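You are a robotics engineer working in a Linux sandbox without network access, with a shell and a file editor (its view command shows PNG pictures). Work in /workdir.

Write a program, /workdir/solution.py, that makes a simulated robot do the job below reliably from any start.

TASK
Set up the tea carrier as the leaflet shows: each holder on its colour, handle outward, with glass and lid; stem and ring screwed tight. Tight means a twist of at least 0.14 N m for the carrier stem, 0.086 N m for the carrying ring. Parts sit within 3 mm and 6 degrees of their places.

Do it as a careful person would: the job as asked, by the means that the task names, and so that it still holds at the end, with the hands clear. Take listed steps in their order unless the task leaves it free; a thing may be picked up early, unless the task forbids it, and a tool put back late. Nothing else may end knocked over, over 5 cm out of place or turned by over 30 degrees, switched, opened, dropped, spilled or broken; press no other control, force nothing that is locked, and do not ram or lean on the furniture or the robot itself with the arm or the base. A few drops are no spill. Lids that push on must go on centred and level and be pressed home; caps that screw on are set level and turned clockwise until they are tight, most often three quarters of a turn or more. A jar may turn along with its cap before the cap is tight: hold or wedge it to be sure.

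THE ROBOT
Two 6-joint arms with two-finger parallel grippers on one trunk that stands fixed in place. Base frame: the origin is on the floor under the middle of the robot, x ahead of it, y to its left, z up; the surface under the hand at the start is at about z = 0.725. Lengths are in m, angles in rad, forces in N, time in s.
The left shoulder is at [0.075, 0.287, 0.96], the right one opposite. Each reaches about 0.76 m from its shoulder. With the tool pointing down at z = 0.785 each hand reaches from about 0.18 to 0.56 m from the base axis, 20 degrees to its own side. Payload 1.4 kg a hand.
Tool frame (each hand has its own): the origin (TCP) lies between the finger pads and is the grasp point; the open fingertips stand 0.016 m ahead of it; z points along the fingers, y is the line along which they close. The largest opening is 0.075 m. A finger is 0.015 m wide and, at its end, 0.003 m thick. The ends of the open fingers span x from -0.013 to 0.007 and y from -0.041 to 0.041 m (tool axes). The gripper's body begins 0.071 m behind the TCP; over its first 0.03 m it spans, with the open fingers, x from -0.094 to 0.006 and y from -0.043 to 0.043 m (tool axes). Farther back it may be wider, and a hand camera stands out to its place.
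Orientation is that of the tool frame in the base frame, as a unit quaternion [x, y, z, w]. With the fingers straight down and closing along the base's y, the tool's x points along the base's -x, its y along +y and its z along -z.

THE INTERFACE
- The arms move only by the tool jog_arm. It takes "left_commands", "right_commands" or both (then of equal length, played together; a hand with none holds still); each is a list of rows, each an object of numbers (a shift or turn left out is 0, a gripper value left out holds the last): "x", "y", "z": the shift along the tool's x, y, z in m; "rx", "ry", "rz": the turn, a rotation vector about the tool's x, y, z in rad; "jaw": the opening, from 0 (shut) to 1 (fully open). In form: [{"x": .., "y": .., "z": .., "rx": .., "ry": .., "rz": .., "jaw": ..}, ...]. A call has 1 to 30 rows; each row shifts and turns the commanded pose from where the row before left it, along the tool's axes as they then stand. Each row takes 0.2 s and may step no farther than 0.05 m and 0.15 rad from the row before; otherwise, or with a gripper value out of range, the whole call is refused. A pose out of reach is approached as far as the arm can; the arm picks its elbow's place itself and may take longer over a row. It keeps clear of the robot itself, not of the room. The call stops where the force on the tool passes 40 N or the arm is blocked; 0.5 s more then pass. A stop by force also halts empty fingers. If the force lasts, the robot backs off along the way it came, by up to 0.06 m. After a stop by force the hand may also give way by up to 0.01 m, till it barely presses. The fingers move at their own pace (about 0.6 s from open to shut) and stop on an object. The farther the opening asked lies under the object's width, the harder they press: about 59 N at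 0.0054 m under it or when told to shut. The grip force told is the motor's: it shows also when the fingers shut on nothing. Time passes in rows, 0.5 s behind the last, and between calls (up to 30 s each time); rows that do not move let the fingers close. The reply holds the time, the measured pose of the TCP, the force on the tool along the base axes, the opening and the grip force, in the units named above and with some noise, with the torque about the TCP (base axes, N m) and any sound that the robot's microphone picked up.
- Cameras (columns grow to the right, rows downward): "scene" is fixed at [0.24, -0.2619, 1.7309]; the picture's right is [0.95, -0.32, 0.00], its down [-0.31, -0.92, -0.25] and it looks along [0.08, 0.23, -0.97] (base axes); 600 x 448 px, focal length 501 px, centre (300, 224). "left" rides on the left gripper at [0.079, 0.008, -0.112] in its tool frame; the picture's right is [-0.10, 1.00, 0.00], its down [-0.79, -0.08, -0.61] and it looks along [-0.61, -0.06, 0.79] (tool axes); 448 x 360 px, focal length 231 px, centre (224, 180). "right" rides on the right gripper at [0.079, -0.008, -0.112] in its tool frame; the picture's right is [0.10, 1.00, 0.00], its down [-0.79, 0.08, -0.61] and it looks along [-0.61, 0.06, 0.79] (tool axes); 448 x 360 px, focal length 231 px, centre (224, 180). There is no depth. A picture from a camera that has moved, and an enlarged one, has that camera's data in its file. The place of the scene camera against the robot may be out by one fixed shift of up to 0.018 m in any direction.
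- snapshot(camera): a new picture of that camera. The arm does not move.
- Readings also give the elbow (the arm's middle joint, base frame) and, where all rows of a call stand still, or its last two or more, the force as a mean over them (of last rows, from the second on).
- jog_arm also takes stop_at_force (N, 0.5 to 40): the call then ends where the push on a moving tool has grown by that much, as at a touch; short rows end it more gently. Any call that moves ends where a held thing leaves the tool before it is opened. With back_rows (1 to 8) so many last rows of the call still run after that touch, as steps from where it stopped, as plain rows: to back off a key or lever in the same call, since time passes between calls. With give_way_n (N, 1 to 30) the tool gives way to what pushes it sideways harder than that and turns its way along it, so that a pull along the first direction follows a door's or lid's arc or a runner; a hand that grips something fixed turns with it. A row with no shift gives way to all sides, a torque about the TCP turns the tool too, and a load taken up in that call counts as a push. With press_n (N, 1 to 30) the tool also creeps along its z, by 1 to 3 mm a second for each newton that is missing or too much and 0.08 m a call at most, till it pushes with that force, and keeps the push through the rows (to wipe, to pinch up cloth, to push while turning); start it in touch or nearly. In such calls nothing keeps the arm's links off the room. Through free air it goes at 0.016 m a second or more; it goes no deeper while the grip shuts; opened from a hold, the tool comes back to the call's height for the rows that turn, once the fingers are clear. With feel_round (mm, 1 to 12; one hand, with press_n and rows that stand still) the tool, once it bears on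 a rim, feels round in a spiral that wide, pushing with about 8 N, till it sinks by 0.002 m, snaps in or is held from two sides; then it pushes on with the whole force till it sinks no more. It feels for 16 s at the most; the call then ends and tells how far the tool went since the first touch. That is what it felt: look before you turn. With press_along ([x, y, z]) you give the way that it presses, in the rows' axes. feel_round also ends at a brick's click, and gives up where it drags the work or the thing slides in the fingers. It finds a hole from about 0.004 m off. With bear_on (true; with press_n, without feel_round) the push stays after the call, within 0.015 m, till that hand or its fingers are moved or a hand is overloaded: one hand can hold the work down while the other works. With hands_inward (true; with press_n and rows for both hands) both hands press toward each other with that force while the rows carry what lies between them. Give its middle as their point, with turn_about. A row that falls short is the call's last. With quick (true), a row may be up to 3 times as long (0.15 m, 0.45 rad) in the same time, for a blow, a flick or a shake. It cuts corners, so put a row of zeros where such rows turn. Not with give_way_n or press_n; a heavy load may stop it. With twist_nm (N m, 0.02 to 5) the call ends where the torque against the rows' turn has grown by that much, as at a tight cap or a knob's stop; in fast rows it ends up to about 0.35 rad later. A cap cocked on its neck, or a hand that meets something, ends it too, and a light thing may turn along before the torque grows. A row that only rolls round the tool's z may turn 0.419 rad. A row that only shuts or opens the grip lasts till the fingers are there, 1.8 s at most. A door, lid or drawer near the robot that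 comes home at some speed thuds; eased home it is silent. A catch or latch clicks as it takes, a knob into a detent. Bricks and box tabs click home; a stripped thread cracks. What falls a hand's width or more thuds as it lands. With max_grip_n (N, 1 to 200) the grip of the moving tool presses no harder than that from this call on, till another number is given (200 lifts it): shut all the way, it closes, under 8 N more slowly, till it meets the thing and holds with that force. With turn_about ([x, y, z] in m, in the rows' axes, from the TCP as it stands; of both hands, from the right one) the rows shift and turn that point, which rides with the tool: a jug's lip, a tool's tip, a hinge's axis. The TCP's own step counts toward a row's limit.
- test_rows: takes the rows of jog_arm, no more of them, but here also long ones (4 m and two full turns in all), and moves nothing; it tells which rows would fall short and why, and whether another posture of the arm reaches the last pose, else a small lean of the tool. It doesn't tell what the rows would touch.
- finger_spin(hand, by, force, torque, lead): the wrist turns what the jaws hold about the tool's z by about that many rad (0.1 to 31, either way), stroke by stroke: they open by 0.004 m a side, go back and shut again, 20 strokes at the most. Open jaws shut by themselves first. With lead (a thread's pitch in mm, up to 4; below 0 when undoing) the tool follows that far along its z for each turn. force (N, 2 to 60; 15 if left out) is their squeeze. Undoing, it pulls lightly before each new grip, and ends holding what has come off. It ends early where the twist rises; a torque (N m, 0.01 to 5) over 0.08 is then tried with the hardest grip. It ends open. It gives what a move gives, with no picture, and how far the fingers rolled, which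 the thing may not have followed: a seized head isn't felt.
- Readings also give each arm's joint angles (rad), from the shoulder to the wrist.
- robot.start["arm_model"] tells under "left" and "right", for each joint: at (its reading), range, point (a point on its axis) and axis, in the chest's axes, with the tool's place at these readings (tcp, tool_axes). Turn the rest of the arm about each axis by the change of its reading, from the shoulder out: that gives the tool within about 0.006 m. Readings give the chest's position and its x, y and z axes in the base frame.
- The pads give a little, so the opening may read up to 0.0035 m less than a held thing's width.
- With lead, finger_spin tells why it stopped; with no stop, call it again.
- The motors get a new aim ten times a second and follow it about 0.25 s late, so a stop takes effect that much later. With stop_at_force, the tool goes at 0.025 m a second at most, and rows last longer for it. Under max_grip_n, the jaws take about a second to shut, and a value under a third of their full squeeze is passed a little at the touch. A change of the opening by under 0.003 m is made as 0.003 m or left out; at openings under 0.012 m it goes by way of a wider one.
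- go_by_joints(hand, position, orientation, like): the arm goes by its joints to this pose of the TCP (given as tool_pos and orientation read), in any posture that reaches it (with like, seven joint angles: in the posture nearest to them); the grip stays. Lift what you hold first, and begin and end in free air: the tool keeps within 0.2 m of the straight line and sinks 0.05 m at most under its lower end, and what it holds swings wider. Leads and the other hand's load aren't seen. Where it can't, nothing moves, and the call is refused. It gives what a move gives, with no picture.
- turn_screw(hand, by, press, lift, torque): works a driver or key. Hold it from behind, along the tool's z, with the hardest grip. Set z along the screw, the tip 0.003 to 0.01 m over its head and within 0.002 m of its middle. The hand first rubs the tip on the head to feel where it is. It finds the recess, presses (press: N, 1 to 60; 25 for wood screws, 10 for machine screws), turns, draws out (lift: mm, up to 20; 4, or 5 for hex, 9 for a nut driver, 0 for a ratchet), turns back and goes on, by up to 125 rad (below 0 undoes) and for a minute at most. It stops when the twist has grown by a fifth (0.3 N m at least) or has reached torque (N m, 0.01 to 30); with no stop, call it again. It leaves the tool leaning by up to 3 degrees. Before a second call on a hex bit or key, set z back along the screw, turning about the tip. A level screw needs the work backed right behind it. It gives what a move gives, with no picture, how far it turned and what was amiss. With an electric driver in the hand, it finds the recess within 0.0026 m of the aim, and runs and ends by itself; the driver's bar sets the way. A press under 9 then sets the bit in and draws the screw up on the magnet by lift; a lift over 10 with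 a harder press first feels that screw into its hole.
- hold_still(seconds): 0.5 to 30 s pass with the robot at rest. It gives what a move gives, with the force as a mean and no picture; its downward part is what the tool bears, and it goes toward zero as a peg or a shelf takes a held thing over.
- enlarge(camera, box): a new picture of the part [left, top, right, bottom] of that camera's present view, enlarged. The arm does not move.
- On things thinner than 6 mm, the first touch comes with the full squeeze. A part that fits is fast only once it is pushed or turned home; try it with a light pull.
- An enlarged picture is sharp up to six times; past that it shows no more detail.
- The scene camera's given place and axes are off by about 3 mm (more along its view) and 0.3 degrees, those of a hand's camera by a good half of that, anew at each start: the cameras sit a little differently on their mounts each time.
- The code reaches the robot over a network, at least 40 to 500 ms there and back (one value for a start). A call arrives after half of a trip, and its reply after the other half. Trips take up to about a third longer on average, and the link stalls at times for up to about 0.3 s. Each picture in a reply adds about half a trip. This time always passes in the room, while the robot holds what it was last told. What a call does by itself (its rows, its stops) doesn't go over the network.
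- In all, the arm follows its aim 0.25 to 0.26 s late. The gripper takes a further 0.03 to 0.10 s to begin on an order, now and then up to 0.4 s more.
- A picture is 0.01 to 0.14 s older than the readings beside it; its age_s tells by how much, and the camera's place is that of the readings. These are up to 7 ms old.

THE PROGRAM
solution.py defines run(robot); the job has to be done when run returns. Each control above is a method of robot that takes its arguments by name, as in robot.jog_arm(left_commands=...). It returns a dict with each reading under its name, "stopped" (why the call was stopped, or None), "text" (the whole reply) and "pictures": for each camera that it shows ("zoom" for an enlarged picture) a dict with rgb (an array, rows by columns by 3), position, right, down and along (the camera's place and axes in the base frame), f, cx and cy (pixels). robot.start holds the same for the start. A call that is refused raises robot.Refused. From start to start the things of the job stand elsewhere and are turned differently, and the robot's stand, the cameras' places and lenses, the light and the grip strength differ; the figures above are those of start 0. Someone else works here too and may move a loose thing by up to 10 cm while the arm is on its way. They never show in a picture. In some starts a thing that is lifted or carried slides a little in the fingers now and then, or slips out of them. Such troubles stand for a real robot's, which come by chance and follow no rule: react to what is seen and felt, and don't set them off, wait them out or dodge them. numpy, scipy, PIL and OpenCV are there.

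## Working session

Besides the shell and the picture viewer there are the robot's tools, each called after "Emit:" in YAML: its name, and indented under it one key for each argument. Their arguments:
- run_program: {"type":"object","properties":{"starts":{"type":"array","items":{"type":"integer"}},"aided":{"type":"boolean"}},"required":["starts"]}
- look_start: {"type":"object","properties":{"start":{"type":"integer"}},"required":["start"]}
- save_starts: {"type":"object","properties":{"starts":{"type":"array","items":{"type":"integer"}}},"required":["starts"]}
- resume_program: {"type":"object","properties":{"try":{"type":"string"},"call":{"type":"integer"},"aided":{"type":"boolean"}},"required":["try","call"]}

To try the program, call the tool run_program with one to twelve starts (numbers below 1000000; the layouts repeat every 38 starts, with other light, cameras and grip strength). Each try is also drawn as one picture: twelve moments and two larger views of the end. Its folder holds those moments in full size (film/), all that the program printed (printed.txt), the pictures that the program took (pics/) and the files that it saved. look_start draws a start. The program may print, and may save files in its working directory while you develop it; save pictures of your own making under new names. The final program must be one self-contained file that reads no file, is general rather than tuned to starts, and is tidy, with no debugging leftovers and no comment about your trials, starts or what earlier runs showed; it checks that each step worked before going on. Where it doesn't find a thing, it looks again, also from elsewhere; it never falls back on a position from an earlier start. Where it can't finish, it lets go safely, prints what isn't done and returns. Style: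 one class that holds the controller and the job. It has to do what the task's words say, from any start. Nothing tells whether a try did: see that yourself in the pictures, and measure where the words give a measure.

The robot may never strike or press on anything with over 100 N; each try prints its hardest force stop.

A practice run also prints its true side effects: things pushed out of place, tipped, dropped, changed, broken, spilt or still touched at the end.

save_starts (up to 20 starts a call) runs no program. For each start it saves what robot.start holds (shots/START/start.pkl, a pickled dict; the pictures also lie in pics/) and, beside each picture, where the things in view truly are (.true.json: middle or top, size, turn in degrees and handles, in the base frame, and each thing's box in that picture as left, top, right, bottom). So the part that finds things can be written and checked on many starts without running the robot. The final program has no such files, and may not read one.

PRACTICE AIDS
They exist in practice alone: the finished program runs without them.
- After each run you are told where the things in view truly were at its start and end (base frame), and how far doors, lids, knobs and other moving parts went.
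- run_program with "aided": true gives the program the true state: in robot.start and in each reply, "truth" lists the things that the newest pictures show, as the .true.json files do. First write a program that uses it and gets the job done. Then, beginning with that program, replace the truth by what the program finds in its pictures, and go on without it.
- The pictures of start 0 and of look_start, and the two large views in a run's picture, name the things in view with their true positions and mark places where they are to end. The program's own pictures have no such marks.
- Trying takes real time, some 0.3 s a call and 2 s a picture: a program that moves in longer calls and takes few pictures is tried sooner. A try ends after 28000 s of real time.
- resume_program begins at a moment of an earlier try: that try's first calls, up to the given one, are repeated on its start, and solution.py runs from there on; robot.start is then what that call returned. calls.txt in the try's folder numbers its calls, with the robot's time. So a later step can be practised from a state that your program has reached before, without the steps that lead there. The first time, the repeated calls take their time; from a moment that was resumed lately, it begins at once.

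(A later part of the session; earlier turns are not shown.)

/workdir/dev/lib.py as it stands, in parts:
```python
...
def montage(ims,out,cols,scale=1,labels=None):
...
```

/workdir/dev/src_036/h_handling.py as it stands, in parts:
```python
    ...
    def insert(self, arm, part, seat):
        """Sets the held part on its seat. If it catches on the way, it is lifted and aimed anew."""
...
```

Emit:
run_program:
  starts: [75,178,100,171,154,201,212,223,234,245]
  aided: false

```text
start 75: the program ran to its end; ended at 3004 s after 1097 calls; force stops 0; side effects: none; picture: runs/036_start75/film.png
truly, at the start (base frame, m): tea carrier middle [0.362, -0.048, 0.734], turned -89.0 degrees; red glass holder middle [0.357, 0.128, 0.743], turned 35.0 degrees; tea lid middle [0.558, 0.143, 0.738], turned -89.0 degrees; yellow glass holder middle [0.263, 0.221, 0.743], turned 43.0 degrees; small tea glass middle [0.314, -0.22, 0.764], turned 156.0 degrees; tea lid middle [0.519, 0.05, 0.738], turned -81.0 degrees; green glass holder middle [0.257, 0.115, 0.743], turned 44.0 degrees; small tea glass middle [0.48, -0.21, 0.764], turned 94.0 degrees; tea lid middle [0.553, -0.032, 0.738], turned -108.0 degrees; blue glass holder middle [0.464, 0.137, 0.743], turned 56.0 degrees; small tea glass middle [0.26, -0.315, 0.764], turned 63.0 degrees; tea lid middle [0.558, -0.139, 0.738], turned 109.0 degrees; white glass holder middle [0.348, 0.218, 0.743], turned -87.0 degrees; small tea glass middle [0.359, -0.34, 0.764], turned 64.0 degrees; tea lid middle [0.636, -0.34, 0.738], turned -127.0 degrees; carrier sugar bowl middle [0.478, 0.231, 0.74], turned -7.0 degrees
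truly, at the end (base frame, m): tea carrier middle [0.362, -0.047, 0.734], turned -89.0 degrees; red glass holder middle [0.287, -0.049, 0.747], turned -179.0 degrees; small tea glass middle [0.34, 0.015, 0.772], turned 32.0 degrees; tea lid middle [0.417, -0.086, 0.819], turned -134.0 degrees; yellow glass holder middle [0.34, -0.119, 0.747], turned -107.0 degrees; small tea glass middle [0.414, -0.008, 0.772], turned 172.0 degrees; tea lid middle [0.296, -0.048, 0.819], turned -138.0 degrees; green glass holder middle [0.422, -0.09, 0.747], turned -35.0 degrees; small tea glass middle [0.296, -0.048, 0.772], turned 114.0 degrees; tea lid middle [0.343, -0.11, 0.819], turned -127.0 degrees; blue glass holder middle [0.421, -0.002, 0.747], turned 37.0 degrees; small tea glass middle [0.343, -0.111, 0.772], turned 111.0 degrees; tea lid middle [0.415, -0.008, 0.819], turned 125.0 degrees; white glass holder middle [0.337, 0.023, 0.747], turned 109.0 degrees; small tea glass middle [0.416, -0.085, 0.772], turned 111.0 degrees; tea lid middle [0.341, 0.015, 0.819], turned -69.0 degrees
Mishap: the lid for the red place is not where it was
The stem is tight at 0.39 N m
Mishap: the left arm was stopped: stopped in row 8 (left hand): the held thing left the tool; the commanded pose is now the measured one
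Mishap: the cover is not where it was
Mishap: the cover is not where it was
Mishap: no hand can bring the cover to its place
Mishap: no hand can bring the cover to its place
Mishap: no hand can bring the cover to its place
Mishap: no hand can bring the cover to its place
Mishap: no hand can bring the cover to its place
Mishap: no hand can bring the cover to its place
Mishap: no hand can bring the cover to its place
Mishap: no hand can bring the cover to its place
Mishap: no hand can bring the cover to its place
Mishap: no hand can bring the cover to its place
Mishap: the cover is not where it was
Mishap: no hand can bring the cover to its place
Mishap: no hand can bring the cover to its place
Stopped: the step with the cover could not be finished
Not done: cover, ring

start 178: the program ran to its end; ended at 2304 s after 1220 calls; force stops 0; side effects: none; picture: runs/036_start178/film.png
truly, at the start (base frame, m): tea carrier middle [0.448, -0.037, 0.734], turned -91.0 degrees; red glass holder middle [0.457, 0.128, 0.743], turned 35.0 degrees; small tea glass middle [0.337, -0.227, 0.764], turned 105.0 degrees; tea lid middle [0.63, 0.125, 0.738], turned -90.0 degrees; yellow glass holder middle [0.347, 0.222, 0.743], turned 43.0 degrees; small tea glass middle [0.424, -0.218, 0.764], turned -119.0 degrees; tea lid middle [0.615, 0.041, 0.738], turned -79.0 degrees; green glass holder middle [0.366, 0.129, 0.743], turned 47.0 degrees; small tea glass middle [0.55, -0.225, 0.764], turned -32.0 degrees; tea lid middle [0.772, -0.325, 0.738], turned -120.0 degrees; blue glass holder middle [0.545, 0.13, 0.743], turned 53.0 degrees; small tea glass middle [0.343, -0.305, 0.764], turned 17.0 degrees; tea lid middle [0.622, -0.118, 0.738], turned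 -103.0 degrees; white glass holder middle [0.441, 0.223, 0.743], turned -78.0 degrees; small tea glass middle [0.464, -0.316, 0.764], turned -85.0 degrees; tea lid middle [0.632, -0.232, 0.738], turned -97.0 degrees
truly, at the end (base frame, m): tea carrier middle [0.449, -0.038, 0.734], turned -91.0 degrees; red glass holder middle [0.375, -0.037, 0.747], turned 179.0 degrees; small tea glass middle [0.431, 0.026, 0.772], turned 93.0 degrees; tea lid middle [0.384, -0.037, 0.819], turned -119.0 degrees; yellow glass holder middle [0.425, -0.108, 0.747], turned -109.0 degrees; small tea glass middle [0.428, -0.1, 0.772], turned -125.0 degrees; tea lid middle [0.503, -0.001, 0.819], turned -93.0 degrees; green glass holder middle [0.508, -0.082, 0.747], turned -37.0 degrees; small tea glass middle [0.502, -0.077, 0.772], turned -22.0 degrees; tea lid middle [0.43, 0.026, 0.819], turned -50.0 degrees; blue glass holder middle [0.511, 0.005, 0.747], turned 35.0 degrees; small tea glass middle [0.503, 0.0, 0.772], turned 21.0 degrees; tea lid middle [0.428, -0.101, 0.819], turned -85.0 degrees; white glass holder middle [0.428, 0.034, 0.747], turned 108.0 degrees; small tea glass middle [0.383, -0.036, 0.772], turned -43.0 degrees; tea lid middle [0.502, -0.076, 0.819], turned -80.0 degrees
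Mishap: the holder for the green place is not where it was
Mishap: the right hand does not get to its place
The stem is tight at 0.29 N m
The ring is tight at 0.28 N m
Not done: nothing

start 100: the program ran to its end; ended at 1926 s after 1025 calls; force stops 0; side effects: none; picture: runs/036_start100/film.png
truly, at the start (base frame, m): tea carrier middle [0.426, -0.15, 0.734], turned -81.0 degrees; red glass holder middle [0.457, 0.028, 0.743], turned 35.0 degrees; small tea glass middle [0.333, -0.323, 0.764], turned -89.0 degrees; tea lid middle [0.658, 0.028, 0.738], turned -98.0 degrees; yellow glass holder middle [0.366, 0.119, 0.743], turned 41.0 degrees; small tea glass middle [0.429, -0.328, 0.764], turned -90.0 degrees; tea lid middle [0.658, -0.074, 0.738], turned -98.0 degrees; green glass holder middle [0.358, 0.024, 0.743], turned 33.0 degrees; small tea glass middle [0.54, -0.31, 0.764], turned -90.0 degrees; tea lid middle [0.602, -0.181, 0.738], turned 2.0 degrees; blue glass holder middle [0.545, 0.03, 0.743], turned 53.0 degrees; small tea glass middle [0.332, -0.452, 0.764], turned 77.0 degrees; tea lid middle [0.621, -0.274, 0.738], turned -133.0 degrees; white glass holder middle [0.793, 0.123, 0.743], turned -12.0 degrees; small tea glass middle [0.423, -0.405, 0.764], turned -38.0 degrees; tea lid middle [0.699, -0.456, 0.738], turned -136.0 degrees
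truly, at the end (base frame, m): tea carrier middle [0.426, -0.15, 0.734], turned -81.0 degrees; red glass holder middle [0.352, -0.162, 0.747], turned -170.0 degrees; small tea glass middle [0.473, -0.103, 0.772], turned -41.0 degrees; tea lid middle [0.485, -0.18, 0.819], turned -124.0 degrees; yellow glass holder middle [0.415, -0.224, 0.747], turned -100.0 degrees; tea lid middle [0.474, -0.102, 0.819], turned -95.0 degrees; green glass holder middle [0.493, -0.183, 0.747], turned -27.0 degrees; small tea glass middle [0.415, -0.216, 0.772], turned -77.0 degrees; tea lid middle [0.362, -0.159, 0.819], turned 1.0 degrees; blue glass holder middle [0.48, -0.097, 0.747], turned 44.0 degrees; tea lid middle [0.417, -0.215, 0.819], turned -121.0 degrees; white glass holder middle [0.393, -0.084, 0.747], turned 117.0 degrees; small tea glass middle [0.485, -0.18, 0.772], turned 19.0 degrees; tea lid middle [0.396, -0.091, 0.819], turned -118.0 degrees; carrier sugar bowl middle [0.427, -0.15, 0.873], turned -25.0 degrees; copper bowl cover middle [0.427, -0.15, 0.893], turned -110.0 degrees
Mishap: the holder for the red place is not where it was
The stem is tight at 0.49 N m
The ring is tight at 0.30 N m
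Not done: nothing

start 171: the program ran to its end; ended at 2553 s after 1216 calls; force stops 0; side effects: none; picture: runs/036_start171/film.png
truly, at the start (base frame, m): tea carrier middle [0.469, -0.002, 0.734], turned -96.0 degrees; red glass holder middle [0.437, 0.178, 0.743], turned 98.0 degrees; small tea glass middle [0.346, -0.196, 0.764], turned -8.0 degrees; tea lid middle [0.791, 0.256, 0.738], turned 100.0 degrees; yellow glass holder middle [0.351, 0.268, 0.743], turned 8.0 degrees; small tea glass middle [0.429, -0.193, 0.764], turned -90.0 degrees; tea lid middle [0.654, 0.115, 0.738], turned -56.0 degrees; green glass holder middle [0.347, 0.157, 0.743], turned -2.0 degrees; small tea glass middle [0.526, -0.163, 0.764], turned -78.0 degrees; tea lid middle [0.672, 0.027, 0.738], turned -105.0 degrees; blue glass holder middle [0.547, 0.174, 0.743], turned -3.0 degrees; small tea glass middle [0.362, -0.304, 0.764], turned -36.0 degrees; tea lid middle [0.644, -0.077, 0.738], turned -92.0 degrees; white glass holder middle [0.45, 0.286, 0.743], turned -146.0 degrees; small tea glass middle [0.467, -0.289, 0.764], turned -125.0 degrees; tea lid middle [0.669, -0.276, 0.738], turned -87.0 degrees
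truly, at the end (base frame, m): tea carrier middle [0.47, -0.003, 0.734], turned -96.0 degrees; red glass holder middle [0.396, 0.005, 0.747], turned 173.0 degrees; small tea glass middle [0.527, 0.029, 0.772], turned -1.0 degrees; tea lid middle [0.528, 0.028, 0.819], turned 47.0 degrees; yellow glass holder middle [0.439, -0.071, 0.747], turned -114.0 degrees; small tea glass middle [0.443, -0.063, 0.772], turned -75.0 degrees; tea lid middle [0.518, -0.049, 0.819], turned -68.0 degrees; green glass holder middle [0.525, -0.053, 0.747], turned -40.0 degrees; small tea glass middle [0.405, 0.004, 0.772], turned -31.0 degrees; tea lid middle [0.405, 0.005, 0.819], turned -111.0 degrees; blue glass holder middle [0.534, 0.034, 0.747], turned 29.0 degrees; small tea glass middle [0.457, 0.062, 0.772], turned 6.0 degrees; tea lid middle [0.443, -0.063, 0.819], turned -77.0 degrees; white glass holder middle [0.455, 0.069, 0.747], turned 101.0 degrees; small tea glass middle [0.518, -0.048, 0.772], turned -103.0 degrees; tea lid middle [0.456, 0.062, 0.819], turned -56.0 degrees
The stem is tight at 0.47 N m
Mishap: the tray is not where it was
The ring is tight at 0.37 N m
Not done: nothing

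start 154: the program ran to its end; ended at 1849 s after 990 calls; force stops 0; side effects: none; picture: runs/036_start154/film.png
truly, at the start (base frame, m): tea carrier middle [0.4, -0.145, 0.734], turned -90.0 degrees; red glass holder middle [0.435, 0.021, 0.743], turned 39.0 degrees; small tea glass middle [0.318, -0.366, 0.764], turned -179.0 degrees; tea lid middle [0.616, 0.013, 0.738], turned -172.0 degrees; yellow glass holder middle [0.308, 0.125, 0.743], turned 167.0 degrees; small tea glass middle [0.39, -0.327, 0.764], turned -6.0 degrees; tea lid middle [0.562, -0.066, 0.738], turned -87.0 degrees; green glass holder middle [0.326, 0.02, 0.743], turned 46.0 degrees; small tea glass middle [0.543, -0.295, 0.764], turned -71.0 degrees; tea lid middle [0.588, -0.14, 0.738], turned -85.0 degrees; blue glass holder middle [0.538, 0.028, 0.743], turned 89.0 degrees; small tea glass middle [0.296, -0.436, 0.764], turned -85.0 degrees; tea lid middle [0.558, -0.215, 0.738], turned 91.0 degrees; white glass holder middle [0.466, 0.122, 0.743], turned 152.0 degrees; small tea glass middle [0.719, -0.413, 0.764], turned 11.0 degrees; tea lid middle [0.597, -0.376, 0.738], turned -90.0 degrees
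truly, at the end (base frame, m): tea carrier middle [0.4, -0.144, 0.734], turned -90.0 degrees; red glass holder middle [0.325, -0.145, 0.747], turned -180.0 degrees; small tea glass middle [0.453, -0.184, 0.772], turned -146.0 degrees; tea lid middle [0.453, -0.184, 0.819], turned 153.0 degrees; yellow glass holder middle [0.377, -0.215, 0.747], turned -108.0 degrees; small tea glass middle [0.38, -0.207, 0.772], turned 28.0 degrees; tea lid middle [0.335, -0.143, 0.819], turned -47.0 degrees; green glass holder middle [0.46, -0.188, 0.747], turned -36.0 degrees; small tea glass middle [0.334, -0.144, 0.772], turned -41.0 degrees; tea lid middle [0.38, -0.208, 0.819], turned -113.0 degrees; blue glass holder middle [0.46, -0.1, 0.747], turned 36.0 degrees; small tea glass middle [0.379, -0.082, 0.772], turned 6.0 degrees; tea lid middle [0.453, -0.107, 0.819], turned 106.0 degrees; white glass holder middle [0.377, -0.074, 0.747], turned 108.0 degrees; small tea glass middle [0.454, -0.106, 0.772], turned 8.0 degrees; tea lid middle [0.38, -0.082, 0.819], turned -23.0 degrees
The stem is tight at 0.43 N m
The ring is tight at 0.24 N m
Not done: nothing

start 201: the program ran to its end; ended at 2694 s after 1225 calls; force stops 0; side effects: none; picture: runs/036_start201/film.png
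truly, at the start (base frame, m): tea carrier middle [0.436, 0.001, 0.734], turned -92.0 degrees; red glass holder middle [0.457, 0.178, 0.743], turned 35.0 degrees; small tea glass middle [0.653, -0.161, 0.764], turned -11.0 degrees; tea lid middle [0.637, 0.163, 0.738], turned -91.0 degrees; yellow glass holder middle [0.353, 0.308, 0.743], turned 121.0 degrees; small tea glass middle [0.398, -0.171, 0.764], turned -79.0 degrees; tea lid middle [0.609, 0.086, 0.738], turned -103.0 degrees; green glass holder middle [0.356, 0.17, 0.743], turned 48.0 degrees; small tea glass middle [0.532, -0.17, 0.764], turned -175.0 degrees; tea lid middle [0.634, -0.001, 0.738], turned -67.0 degrees; blue glass holder middle [0.545, 0.18, 0.743], turned 53.0 degrees; small tea glass middle [0.355, -0.266, 0.764], turned 169.0 degrees; tea lid middle [0.598, -0.082, 0.738], turned -91.0 degrees; white glass holder middle [0.454, 0.27, 0.743], turned 59.0 degrees; small tea glass middle [0.448, -0.256, 0.764], turned -101.0 degrees; tea lid middle [0.752, -0.267, 0.738], turned 146.0 degrees
truly, at the end (base frame, m): tea carrier middle [0.437, 0.0, 0.734], turned -92.0 degrees; red glass holder middle [0.363, 0.003, 0.747], turned 179.0 degrees; small tea glass middle [0.492, 0.038, 0.772], turned 52.0 degrees; tea lid middle [0.415, -0.061, 0.819], turned -122.0 degrees; yellow glass holder middle [0.412, -0.07, 0.747], turned -108.0 degrees; small tea glass middle [0.416, -0.062, 0.772], turned -58.0 degrees; tea lid middle [0.49, -0.04, 0.819], turned -122.0 degrees; green glass holder middle [0.496, -0.045, 0.747], turned -38.0 degrees; small tea glass middle [0.371, 0.002, 0.772], turned -118.0 degrees; tea lid middle [0.492, 0.037, 0.819], turned -78.0 degrees; blue glass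 holder middle [0.499, 0.042, 0.747], turned 36.0 degrees; small tea glass middle [0.419, 0.064, 0.772], turned -155.0 degrees; tea lid middle [0.371, 0.002, 0.819], turned -74.0 degrees; white glass holder middle [0.417, 0.072, 0.747], turned 107.0 degrees; small tea glass middle [0.49, -0.039, 0.772], turned -72.0 degrees; tea lid middle [0.419, 0.065, 0.819], turned -150.0 degrees
Mishap: the left arm was stopped: stopped in row 9 (left hand): the held thing left the tool; the commanded pose is now the measured one
Mishap: the holder for the red place does not show in the hand
Mishap: the holder for the yellow place is not where it was
The stem is tight at 0.37 N m
The ring is tight at 0.33 N m
Not done: nothing

start 212: the program ran to its end; ended at 2180 s after 1148 calls; force stops 0; side effects: none; picture: runs/036_start212/film.png
truly, at the start (base frame, m): tea carrier middle [0.366, 0.001, 0.734], turned -88.0 degrees; red glass holder middle [0.403, 0.16, 0.743], turned 11.0 degrees; small tea glass middle [0.291, -0.183, 0.764], turned -85.0 degrees; tea lid middle [0.579, 0.167, 0.738], turned -91.0 degrees; yellow glass holder middle [0.316, 0.269, 0.743], turned 41.0 degrees; small tea glass middle [0.386, -0.161, 0.764], turned -89.0 degrees; tea lid middle [0.58, 0.092, 0.738], turned -85.0 degrees; green glass holder middle [0.301, 0.178, 0.743], turned 52.0 degrees; small tea glass middle [0.477, -0.155, 0.764], turned -76.0 degrees; tea lid middle [0.559, 0.009, 0.738], turned 144.0 degrees; blue glass holder middle [0.493, 0.203, 0.743], turned 1.0 degrees; small tea glass middle [0.364, -0.236, 0.764], turned 12.0 degrees; tea lid middle [0.618, -0.1, 0.738], turned -88.0 degrees; white glass holder middle [0.401, 0.26, 0.743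], turned 69.0 degrees; small tea glass middle [0.61, -0.193, 0.764], turned -93.0 degrees; tea lid middle [0.738, -0.285, 0.738], turned -166.0 degrees
truly, at the end (base frame, m): tea carrier middle [0.366, 0.001, 0.734], turned -88.0 degrees; red glass holder middle [0.291, -0.002, 0.747], turned -178.0 degrees; tea lid middle [0.343, 0.063, 0.819], turned -96.0 degrees; yellow glass holder middle [0.345, -0.071, 0.747], turned -106.0 degrees; small tea glass middle [0.348, -0.062, 0.772], turned -74.0 degrees; tea lid middle [0.3, -0.002, 0.819], turned -93.0 degrees; green glass holder middle [0.428, -0.041, 0.747], turned -33.0 degrees; small tea glass middle [0.3, -0.003, 0.772], turned -57.0 degrees; tea lid middle [0.422, -0.036, 0.819], turned 140.0 degrees; blue glass holder middle [0.425, 0.048, 0.747], turned 38.0 degrees; small tea glass middle [0.418, 0.042, 0.772], turned 44.0 degrees; tea lid middle [0.348, -0.062, 0.819], turned -75.0 degrees; white glass holder middle [0.341, 0.071, 0.747], turned 110.0 degrees; small tea glass middle [0.421, -0.035, 0.772], turned -54.0 degrees; tea lid middle [0.419, 0.042, 0.819], turned -128.0 degrees; carrier sugar bowl middle [0.367, 0.002, 0.873], turned -110.0 degrees
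Mishap: the lid for the white place is not where it was
The stem is tight at 0.41 N m
Mishap: the right arm was stopped: stopped in row 15 (right hand): the held thing left the tool; the commanded pose is now the measured one
The ring is tight at 0.28 N m
Not done: nothing

start 223: the program ran to its end; ended at 3812 s after 1623 calls; force stops 0; side effects: none; picture: runs/036_start223/film.png
truly, at the start (base frame, m): tea carrier middle [0.332, -0.093, 0.734], turned -91.0 degrees; red glass holder middle [0.359, 0.062, 0.743], turned 8.0 degrees; small tea glass middle [0.238, -0.28, 0.764], turned -91.0 degrees; tea lid middle [0.548, 0.136, 0.738], turned -152.0 degrees; yellow glass holder middle [0.258, 0.165, 0.743], turned 170.0 degrees; small tea glass middle [0.55, -0.345, 0.764], turned -21.0 degrees; tea lid middle [0.567, 0.007, 0.738], turned -72.0 degrees; green glass holder middle [0.256, 0.072, 0.743], turned 26.0 degrees; small tea glass middle [0.421, -0.272, 0.764], turned 11.0 degrees; tea lid middle [0.531, -0.08, 0.738], turned -69.0 degrees; blue glass holder middle [0.461, 0.074, 0.743], turned 73.0 degrees; small tea glass middle [0.219, -0.352, 0.764], turned -166.0 degrees; tea lid middle [0.533, -0.165, 0.738], turned -91.0 degrees; white glass holder middle [0.359, 0.209, 0.743], turned -124.0 degrees; small tea glass middle [0.299, -0.373, 0.764], turned -106.0 degrees; tea lid middle [0.515, -0.245, 0.738], turned 67.0 degrees
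truly, at the end (base frame, m): tea carrier middle [0.332, -0.094, 0.734], turned -91.0 degrees; red glass holder middle [0.257, -0.092, 0.747], turned 177.0 degrees; small tea glass middle [0.312, -0.031, 0.772], turned -130.0 degrees; tea lid middle [0.386, -0.055, 0.819], turned 148.0 degrees; yellow glass holder middle [0.307, -0.164, 0.747], turned -109.0 degrees; small tea glass middle [0.31, -0.157, 0.772], turned 33.0 degrees; tea lid middle [0.312, -0.032, 0.819], turned -29.0 degrees; green glass holder middle [0.391, -0.138, 0.747], turned -38.0 degrees; small tea glass middle [0.267, -0.092, 0.772], turned 45.0 degrees; tea lid middle [0.385, -0.132, 0.819], turned -88.0 degrees; blue glass holder middle [0.393, -0.052, 0.747], turned 35.0 degrees; small tea glass middle [0.385, -0.133, 0.772], turned -121.0 degrees; tea lid middle [0.31, -0.156, 0.819], turned -87.0 degrees; white glass holder middle [0.311, -0.022, 0.747], turned 107.0 degrees; small tea glass middle [0.386, -0.057, 0.772], turned -80.0 degrees; tea lid middle [0.266, -0.093, 0.819], turned 96.0 degrees
Mishap: the holder for the blue place does not go into its place
Mishap: the lid for the white place is not where it was
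Mishap: the lid for the white place is not where it was
Mishap: the fingers missed the lid for the blue place
Mishap: the lid for the white place is not where it was
The stem is tight at 0.42 N m
Mishap: the tray is not where it was
Mishap: the tray is not where it was
Mishap: the tray is not where it was
Mishap: the tray is not where it was
Mishap: the tray is not where it was
The ring is tight at 0.24 N m
Not done: nothing

start 234: the program ran to its end; ended at 2211 s after 1092 calls; force stops 0; side effects: none; picture: runs/036_start234/film.png
truly, at the start (base frame, m): tea carrier middle [0.385, -0.045, 0.734], turned -88.0 degrees; red glass holder middle [0.377, 0.118, 0.743], turned 121.0 degrees; small tea glass middle [0.274, -0.21, 0.764], turned -57.0 degrees; tea lid middle [0.568, 0.152, 0.738], turned -87.0 degrees; yellow glass holder middle [0.316, 0.208, 0.743], turned -1.0 degrees; small tea glass middle [0.407, -0.209, 0.764], turned -93.0 degrees; tea lid middle [0.562, 0.072, 0.738], turned -82.0 degrees; green glass holder middle [0.286, 0.123, 0.743], turned 109.0 degrees; small tea glass middle [0.541, -0.211, 0.764], turned -109.0 degrees; tea lid middle [0.577, -0.015, 0.738], turned -66.0 degrees; blue glass holder middle [0.475, 0.12, 0.743], turned 42.0 degrees; small tea glass middle [0.306, -0.326, 0.764], turned 20.0 degrees; tea lid middle [0.569, -0.116, 0.738], turned 140.0 degrees; white glass holder middle [0.405, 0.219, 0.743], turned 55.0 degrees; small tea glass middle [0.427, -0.305, 0.764], turned 73.0 degrees; tea lid middle [0.616, -0.212, 0.738], turned 90.0 degrees
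truly, at the end (base frame, m): tea carrier middle [0.385, -0.045, 0.734], turned -89.0 degrees; red glass holder middle [0.31, -0.048, 0.747], turned -179.0 degrees; small tea glass middle [0.363, 0.016, 0.772], turned -21.0 degrees; tea lid middle [0.438, -0.004, 0.819], turned -101.0 degrees; yellow glass holder middle [0.364, -0.117, 0.747], turned -107.0 degrees; small tea glass middle [0.319, -0.047, 0.772], turned -62.0 degrees; tea lid middle [0.367, -0.11, 0.819], turned -109.0 degrees; green glass holder middle [0.447, -0.088, 0.747], turned -35.0 degrees; small tea glass middle [0.367, -0.108, 0.772], turned -76.0 degrees; tea lid middle [0.44, -0.082, 0.819], turned -91.0 degrees; blue glass holder middle [0.443, 0.0, 0.747], turned 38.0 degrees; small tea glass middle [0.439, -0.083, 0.772], turned 68.0 degrees; tea lid middle [0.319, -0.047, 0.819], turned 161.0 degrees; white glass holder middle [0.36, 0.025, 0.747], turned 110.0 degrees; small tea glass middle [0.437, -0.005, 0.772], turned 107.0 degrees; tea lid middle [0.364, 0.017, 0.819], turned 128.0 degrees
Mishap: the holder for the blue place is not where it was
The stem is tight at 0.38 N m
The ring is tight at 0.23 N m
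Not done: nothing

start 245: the program ran to its end; ended at 1956 s after 1073 calls; force stops 0; side effects: none; picture: runs/036_start245/film.png
truly, at the start (base frame, m): tea carrier middle [0.419, -0.05, 0.734], turned -90.0 degrees; red glass holder middle [0.384, 0.125, 0.743], turned 126.0 degrees; small tea glass middle [0.274, -0.233, 0.764], turned -24.0 degrees; tea lid middle [0.586, 0.122, 0.738], turned -81.0 degrees; yellow glass holder middle [0.282, 0.221, 0.743], turned -55.0 degrees; small tea glass middle [0.373, -0.219, 0.764], turned -113.0 degrees; tea lid middle [0.596, 0.034, 0.738], turned -96.0 degrees; green glass holder middle [0.291, 0.112, 0.743], turned 79.0 degrees; small tea glass middle [0.496, -0.218, 0.764], turned 104.0 degrees; tea lid middle [0.594, -0.04, 0.738], turned -92.0 degrees; blue glass holder middle [0.493, 0.104, 0.743], turned 86.0 degrees; small tea glass middle [0.27, -0.33, 0.764], turned -106.0 degrees; tea lid middle [0.587, -0.119, 0.738], turned -171.0 degrees; white glass holder middle [0.393, 0.225, 0.743], turned -8.0 degrees; small tea glass middle [0.35, -0.324, 0.764], turned 155.0 degrees; tea lid middle [0.555, -0.318, 0.738], turned -76.0 degrees
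truly, at the end (base frame, m): tea carrier middle [0.419, -0.051, 0.734], turned -90.0 degrees; red glass holder middle [0.345, -0.05, 0.747], turned -180.0 degrees; tea lid middle [0.473, -0.013, 0.819], turned -96.0 degrees; yellow glass holder middle [0.396, -0.121, 0.747], turned -109.0 degrees; small tea glass middle [0.398, -0.113, 0.772], turned -130.0 degrees; tea lid middle [0.398, -0.113, 0.819], turned -116.0 degrees; green glass holder middle [0.479, -0.094, 0.747], turned -36.0 degrees; small tea glass middle [0.353, -0.051, 0.772], turned 141.0 degrees; tea lid middle [0.474, -0.09, 0.819], turned -119.0 degrees; blue glass holder middle [0.479, -0.007, 0.747], turned 35.0 degrees; small tea glass middle [0.399, 0.012, 0.772], turned -40.0 degrees; tea lid middle [0.353, -0.049, 0.819], turned -152.0 degrees; white glass holder middle [0.397, 0.021, 0.747], turned 108.0 degrees; small tea glass middle [0.472, -0.089, 0.772], turned -172.0 degrees; tea lid middle [0.399, 0.012, 0.819], turned -60.0 degrees; carrier sugar bowl middle [0.419, -0.051, 0.873], turned -122.0 degrees
The stem is tight at 0.42 N m
The ring is tight at 0.22 N m
Not done: nothing
```

View /workdir/runs/036_start75/film.png

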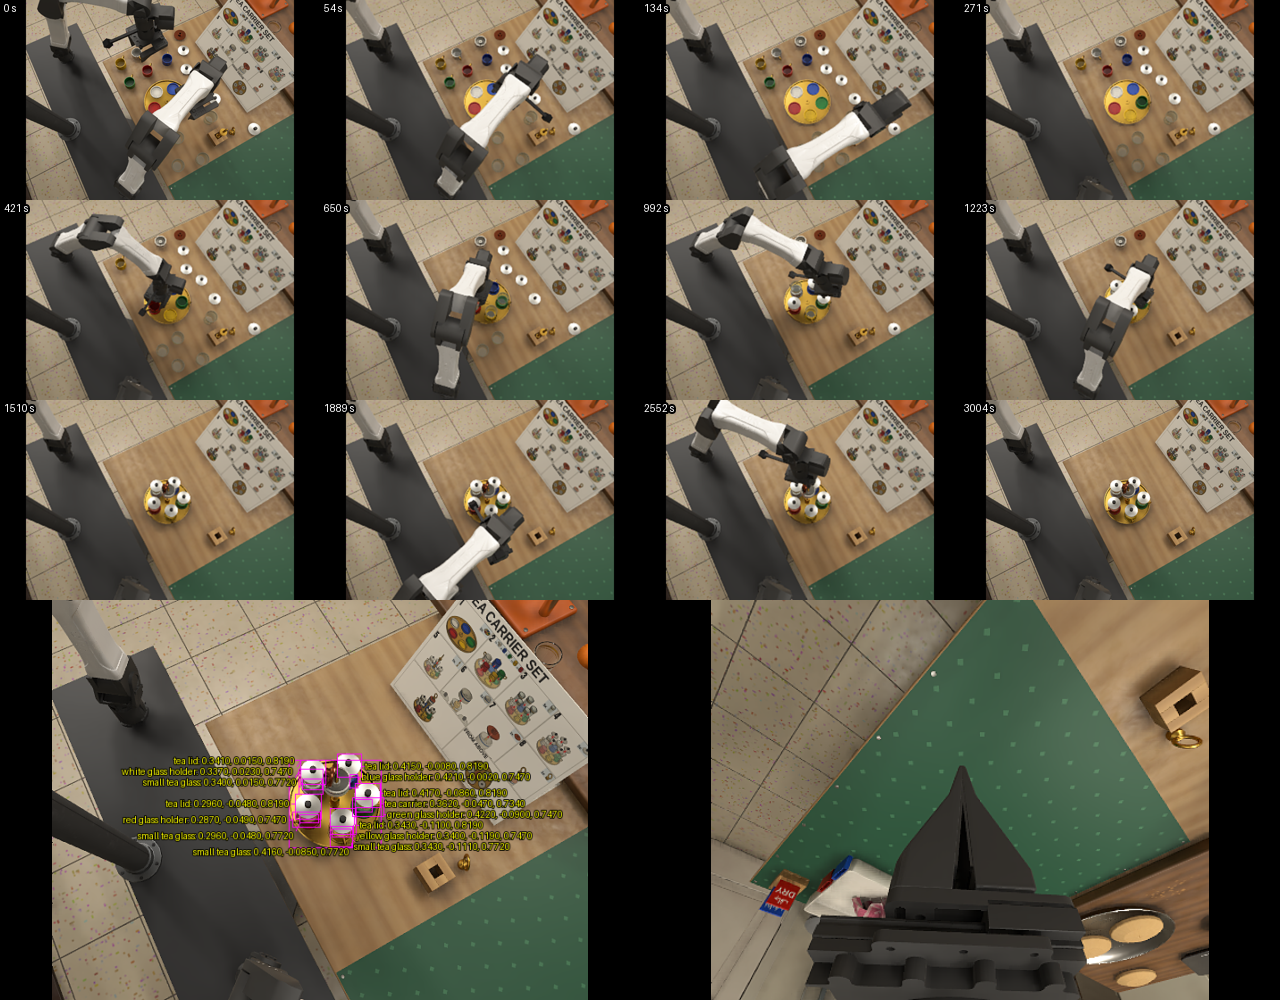

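```bash
cd /workdir; cp clean.py dev/clean_036.py; ls runs/036_start75 runs/036_start75/film; ls runs/036_start75/pics | wc -l; ls runs/036_start75/pics | tail -5; cat dev/mm.py; cat dev/sol_dev.py; cat dev/inj.py | head -50
```

```text
runs/036_start75:
calls.txt
film
film.png
pics
printed.txt
solution.py

runs/036_start75/film:
00_0s.png
01_54s.png
02_134s.png
03_271s.png
04_421s.png
05_650s.png
06_992s.png
07_1223s.png
08_1510s.png
09_1889s.png
10_2552s.png
11_3004s.png
726
994_zoom.png
996_zoom.json
996_zoom.png
998_zoom.json
998_zoom.png
"montage over runs: cols scale RUN:call ..."
import sys,glob,os
sys.path.insert(0,'/workdir/dev')
from wrap import *
from lib import montage
ims=[];lab=[]
for a in sys.argv[3:]:
    r,n=a.split(':');run=glob.glob('/workdir/runs/%s'%r.replace('_','_start'))[0];raw=n.startswith('r');n=n.lstrip('r');lo,hi=(n.split('-')*2)[:2]
    for n in range(int(lo),int(hi)+1):
        f='%s/over/%04d.jpg'%(run,n);g='%s/views/%04d.pkl'%(run,n)
        if os.path.exists(f) and not raw: ims.append(cv2.imread(f)[...,::-1])
        elif os.path.exists(g): ims.append(cv2.resize(cv2.imdecode(pickle.load(open(g,'rb'))[2]['rgb'],1),None,fx=2,fy=2,interpolation=cv2.INTER_CUBIC))
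        else: continue
        lab.append('%s:%d'%(r,n))
montage(ims,'/workdir/dev/m.png',int(sys.argv[1]),float(sys.argv[2])/2,lab)
import sys
sys.path.insert(0,'/workdir/dev')
from wrap import *
def run(robot):
    J=Dev(Counter(robot));t0=time.time()
    try: J.run()
    except Exception: J.say(traceback.format_exc());print(traceback.format_exc()[-400:])
    print('real %.0f cpu %.0f calls %d'%(time.time()-t0,time.process_time(),J.robot.n))
from wrap import *
def guarded(J,f,n=4):
    for _ in range(n):
        try:
            if f(): return
        except (RuntimeError,J.robot.Refused) as e: J.say('MISHAP',e);J.let_go()
def spill(J,part,lean,height=.02):
    "dev only: let a held part fall, leaning"
    g=part.grip;best=Item(cost=np.inf);S=J.free_spots(part);S=S[np.argsort(norm(S[:,:2,3]-[.4,0],axis=1))[:8]]
    for arm in J.arms:
        picks=J.pick_costs(arm,part,J.pose(part))-np.where(np.isfinite(g.costs),g.costs,0)
        for t in range(1,len(TILTS)-2,2):
            y=picks[:,t].argmin()
            if picks[y,t]==np.inf: continue
            grasp=g.poses[y,t]
            C=(S[:,None,None]@spin(2,YAWS)[:,None]@spin(1,np.array([-lean,lean])*DEGREE)).reshape(-1,4,4)@spin(2,-YAWS[y])@g.rest
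            mid=moved(C,surface_points(SOLIDS[part.kind]));C[:,2,3]+=TABLE+height-mid[...,2].min(-1);mid=moved(C,surface_points(SOLIDS[part.kind]))
            c=J.grasp_costs(arm,part,(C@grasp)[None],WIDEST,RISE)[0]+picks[y,t]-100*np.minimum(distance_to(J.obstacles(part),mid*[1,1,0]+[0,0,TABLE+.01]).min(1),.04)+8*norm(C[:,:2,3]-[.4,0],axis=1)
            if c.min()<best.cost: best=Item(cost=c.min(),arm=arm,grasp=grasp,pose=C[c.argmin()])
    J.say('SPILL',part.name,best.cost,brief(best.pose));arm=best.arm
    def f():
        if not part.found: J.find(part)
        J.approach(arm,part,best.grasp,g.wide);J.take(arm,part,best.grasp);J.lift(arm);return True
    guarded(J,f)
    J.travel(arm,J.true_joints(arm,best.pose@best.grasp));J.jog(arm,[],WIDEST,still=8);J.rise(arm,.06);J.let_go()
def upright(J,part):
    def f():
        if not part.found: J.find(part)
        ms=J.moves(part,True);m=min(ms,key=lambda m:m.cost)
        if m.cost>25 and J.toppled(part): m=min(ms+J.turnings(part),key=lambda m:m.cost)
        P=J.pose(part);J.carry_out(m)
        return part.found and not J.toppled(part)
    guarded(J,f,6);J.say('UPRIGHT',part.name,part.found,brief(J.pose(part)))
def test(J,s):
    J.get_bearings();J.checkpoint('holder');K=lambda k:[p for p in J.parts if p.kind==k];near=lambda k,n=0:sorted(K(k),key=lambda p:norm(J.pose(p)[:2,3]-[.36,0]))[n]
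    for p in J.parts:
        if not p.found: J.find(p)
    if s in(16,1):
        for n in(0,1): p=near('glass',n);spill(J,p,50,.01);J.checkpoint('spilt%d'%n);upright(J,p)
    if s==17:
        p=near('holder');spill(J,p,70,.005);J.checkpoint('spilt');upright(J,p)
    if s==0: spill(J,J.stem,65,.005);J.checkpoint('spilt');J.complete([J.stem])
def dragtest(J):
    J.get_bearings();J.checkpoint('holder')
    p=max([p for p in J.parts if p.kind=='lid'],key=lambda p:J.pose(p)[0,3])
    low=[q for q in J.parts if q is not p and q.kind in('holder','glass','lid') and J.pose(q)[0,3]<.6]
    for n in range(8):
        def f():
            if not p.found: J.find(p)
            pass
```

```bash
cd /workdir; grep -n "left the tool" runs/036_start75/calls.txt | head -3; sed -n '835,870p' runs/036_start75/calls.txt | cut -c1-150 | head -5; ls runs/036_start75/pics | grep zoom.png | sort -n | tail -150 | tr '\n' ' ' | sed 's/_zoom.png//g'
python - <<'E'
import cv2,numpy as np
ims=[]
for s in [178,100,171,154,201,212,223,234,245]:
    im=cv2.imread('/workdir/runs/036_start%d/film.png'%s)[600:,:640]
    cv2.putText(im,str(s),(60,30),0,1,(0,0,255),2);ims.append(im[:,52:588])
cv2.imwrite('/workdir/dev/m.png',cv2.resize(np.vstack([np.hstack(ims[i:i+3]) for i in (0,3,6)]),None,fx=.85,fy=.85,interpolation=cv2.INTER_AREA))
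E
```

```text
835 1929.5 s jog_arm
836 1929.6 s enlarge
837 1960.7 s jog_arm
838 1964.3 s jog_arm
839 1964.5 s enlarge
812 814 816 818 820 822 825 827 830 832 834 836 838 840 844 846 848 851 854 856 858 860 864 866 868 870 872 874 876 878 880 883 885 889 892 894 896 898 901 904 907 909 912 915 917 919 921 924 928 931 933 935 938 940 942 944 947 950 952 954 957 959 961 963 965 968 970 972 975 977 979 981 984 987 989 991 994 996 998 1000 1003 1005 1007 1010 1012 1014 1017 1020 1022 1024 1027 1029 1031 1033 1035 1038 1040 1042 1045 1047 1049 1051 1054 1057 1059 1061 1064 1066 1068 1070 1072 1075 1077 1079 1082 1084 1086 1088 1091 1094 1096 1098 1101 1103 1105 1107 1109 1112 1114 1116 1119 1121 1123 1127 1131 1134 1136 1138 1141 1143 1145 1147 1149 1152 1154 1156 1159 1161 1163 1165 
```

View /workdir/dev/m.png

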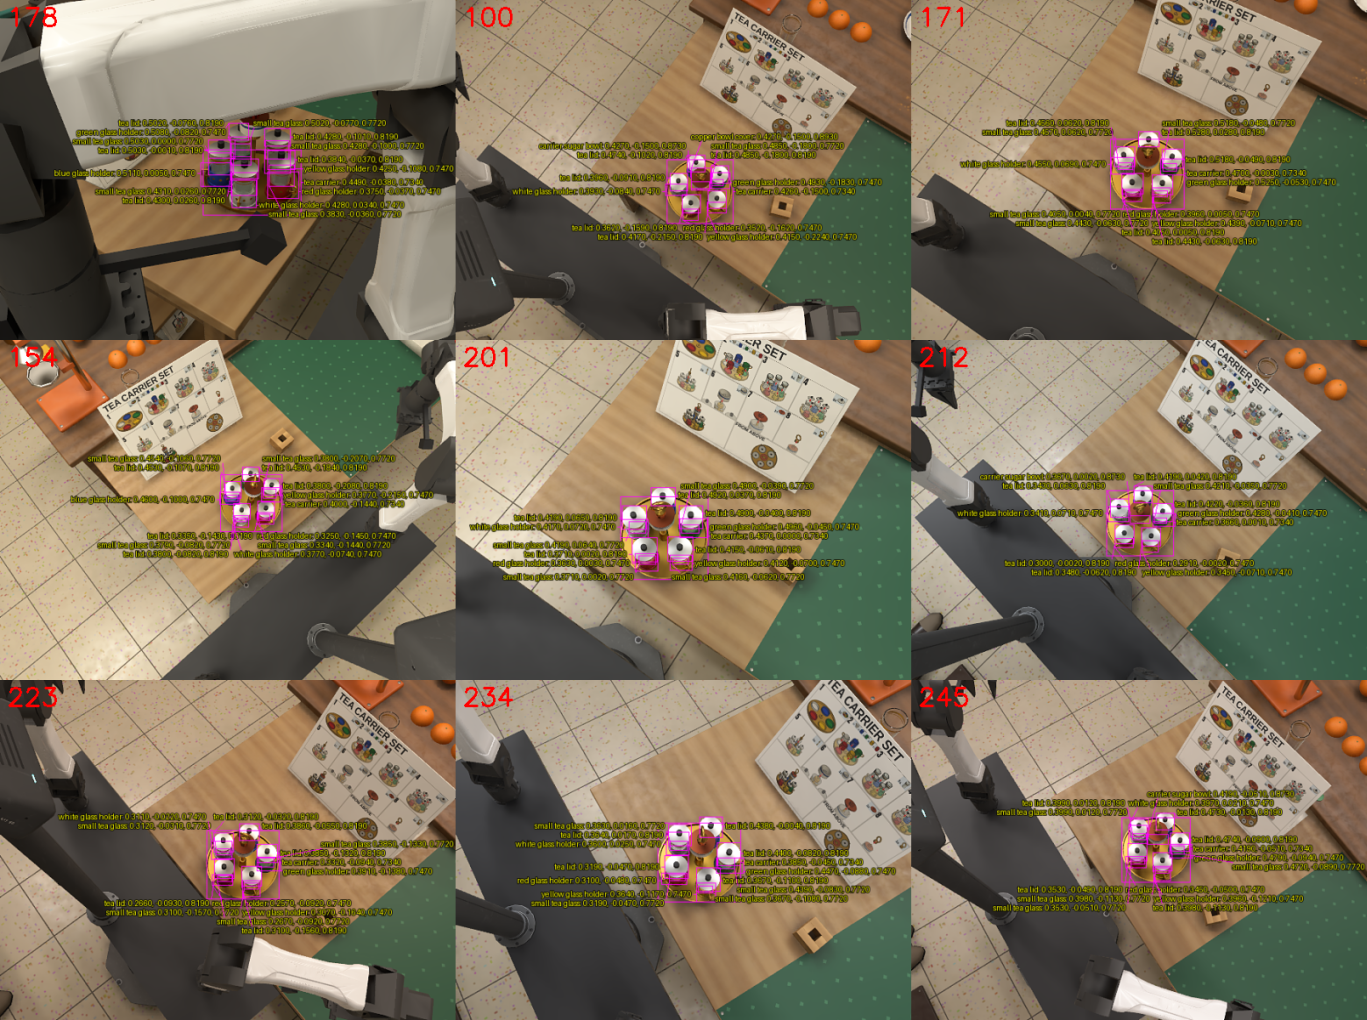

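```bash
cd /workdir; cat > dev/pm.py <<'E'
"montage of the saved pics: cols scale RUN:lo-hi[:step]"
import sys,glob,os,cv2
sys.path.insert(0,'/workdir/dev')
from lib import montage
ims=[];lab=[]
for a in sys.argv[3:]:
    r,n,*st=a.split(':');run='/workdir/runs/%s'%r.replace('_','_start');lo,hi=map(int,(n.split('-')*2)[:2])
    F=sorted((int(os.path.basename(f).split('_')[0]),f) for f in glob.glob(run+'/pics/*.png'))
    for k,f in [x for x in F if lo<=x[0]<=hi][::int(st[0]) if st else 1]:
        ims.append(cv2.resize(cv2.imread(f)[...,::-1],(448,360),interpolation=cv2.INTER_AREA));lab.append('%d'%k)
montage(ims,'/workdir/dev/n.png',int(sys.argv[1]),float(sys.argv[2]),lab)
E
python dev/pm.py 4 0.7 036_75:1127-1156
```

```text
(no output)
```

View /workdir/dev/n.png

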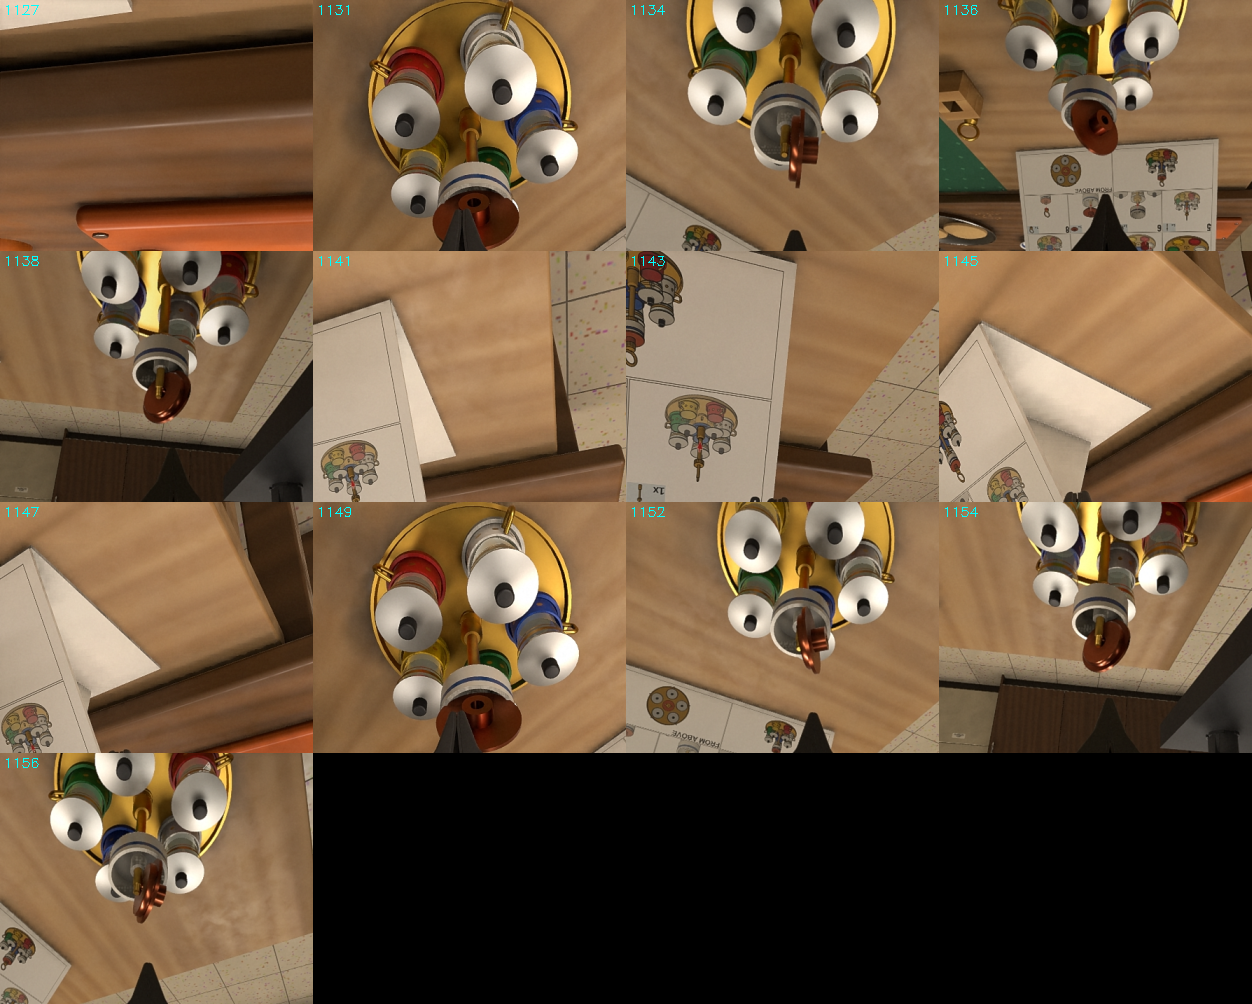

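```bash
cd /workdir
python - <<'E'
import re,glob,os,json
for s in (223,75):
    L=[l.split() for l in open('/workdir/runs/036_start%d/calls.txt'%s) if l[0].isdigit()]
    print(s,len(L),''.join({'jog_arm':'.','enlarge':'e','snapshot':'S'}[l[3]] +('[%s]'%l[0] if int(l[0])%100==0 else '') for l in L[650:]))
E
ls runs/036_start223/pics | grep png | sort -n | tail -3; cat runs/036_start223/pics/$(ls runs/036_start223/pics | grep json | sort -n | tail -1); head -3 runs/036_start223/calls.txt
```

```text
223 1623 ..e...e.e.e..e.e.e.e...eS..e...e.e..e.......e..eS.[700].e...e.e..e........e....eS.eS....e...e.e.e......e...e.e.e...eS..e...e.e..e........e..e.e.e...eS..e..[800].e.e..e........e..e.e.e..eS..e...e.e.e...............e..............e..............e..............e.[900].............e..............e..............e..............e..............e.e...e.e.e...eS..e...e.e..[1000]e........e..e.......e..e......e..e.......e....eS.e...e.e..e......e...e.e.e....eS..e...e..e..e......e[1100]..e.e.e..eS..e...e.......e....eS..e...e.e..e.S.e.......e...e...e.e.e...eS..e...e..e.S.e.......e...e.[1200].e.e.e...eS..e...e..e.e.S.e.......e...e..e.e.e...eS.e...e..e.e.S.e.......e...e..e.e.e...eS..e...e..e[1300].S.e.......e...e..e.e.e...eS.e...e..e..e........e..........e.........e..........e..........e........[1400].e..........e.........e..........e.........e..........e.........e..........e.........e..........e...[1500]......e..........e.........e..........e.........e..........e.........e..........e.........e.........[1600].e..........e.e..e.e.e.
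75 1097 e..............e...........e.e...e.e.e...eS.e...e.[700]e...e.......e...e.e.e...eS..e...e.e..S..e..e.e.e.e.e.e.e.e.e.e.e.e.e..e.e.e.e.e.e..e.e.e..e..e.e.e.e[800]..e.e.e.e.e.e.e.e.e..e.e..e..e.e.e.e..e..e..e.e.e..e.e.e.e..e...e..e.e.e..e.e.e.e.e..e.e.e..e.e.e.e.[900]e..e.e.e..e.e.e.e.e..e.e.e..e.e.e.e..e.e.e..e.e.e.e..e.e.e..e.e.e.e.e..e.e.e..e.e.e.e.e..e.e.e..e.e.[1000]e.e.e..e.e.e..e.e.e.e.e..e.e.e..e.e.e.e.e..e.e.e..e.e.e..e...e..e.e.e..e.e.e.e.e..e.e.e..e.e.e.e.
1697_zoom.png
1699_zoom.png
1701_zoom.png
{"position": [0.0875, -0.1098, 1.1176], "right": [-0.1433, 0.9871, -0.0716], "down": [0.3198, 0.1146, 0.9405], "along": [0.9366, 0.1118, -0.3321], "f": 440.0, "cx": 248.1, "cy": 342.4, "age_s": 0.077}1 4.2 s jog_arm
2 5.7 s jog_arm
3 8.1 s jog_arm
```

```bash
cd /workdir; ls runs/036_start223/pics | grep png | sort -n | awk -F_ '$1>1170 && $1<1420' | tr '\n' ' ' | sed 's/_zoom.png//g'; python dev/pm.py 5 0.55 036_223:1195-1270
```

```text
1172 1175 1177 1179 1182 1183_right.png 1186 1190 1199 1204 1205_left.png 1208 1212 1214 1217 1219_left.png 1221 1229 1233 1237 1239 1241 1245 1246_left.png 1249 1253 1257 1259_left.png 1261 1269 1273 1276 1278 1280 1284 1285_left.png 1288 1292 1295 1297 1299_left.png 1301 1309 1313 1317 1319 1321 1325 1326_left.png 1328 1332 1335 1337 1339_left.png 1341 1349 1353 1356 1358 1360 1364 1365_left.png 1368 1372 1375 1377_left.png 1379 1388 1392 1395 1397 1399 1403 1404_left.png 1406 1410 1413 1416 
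```

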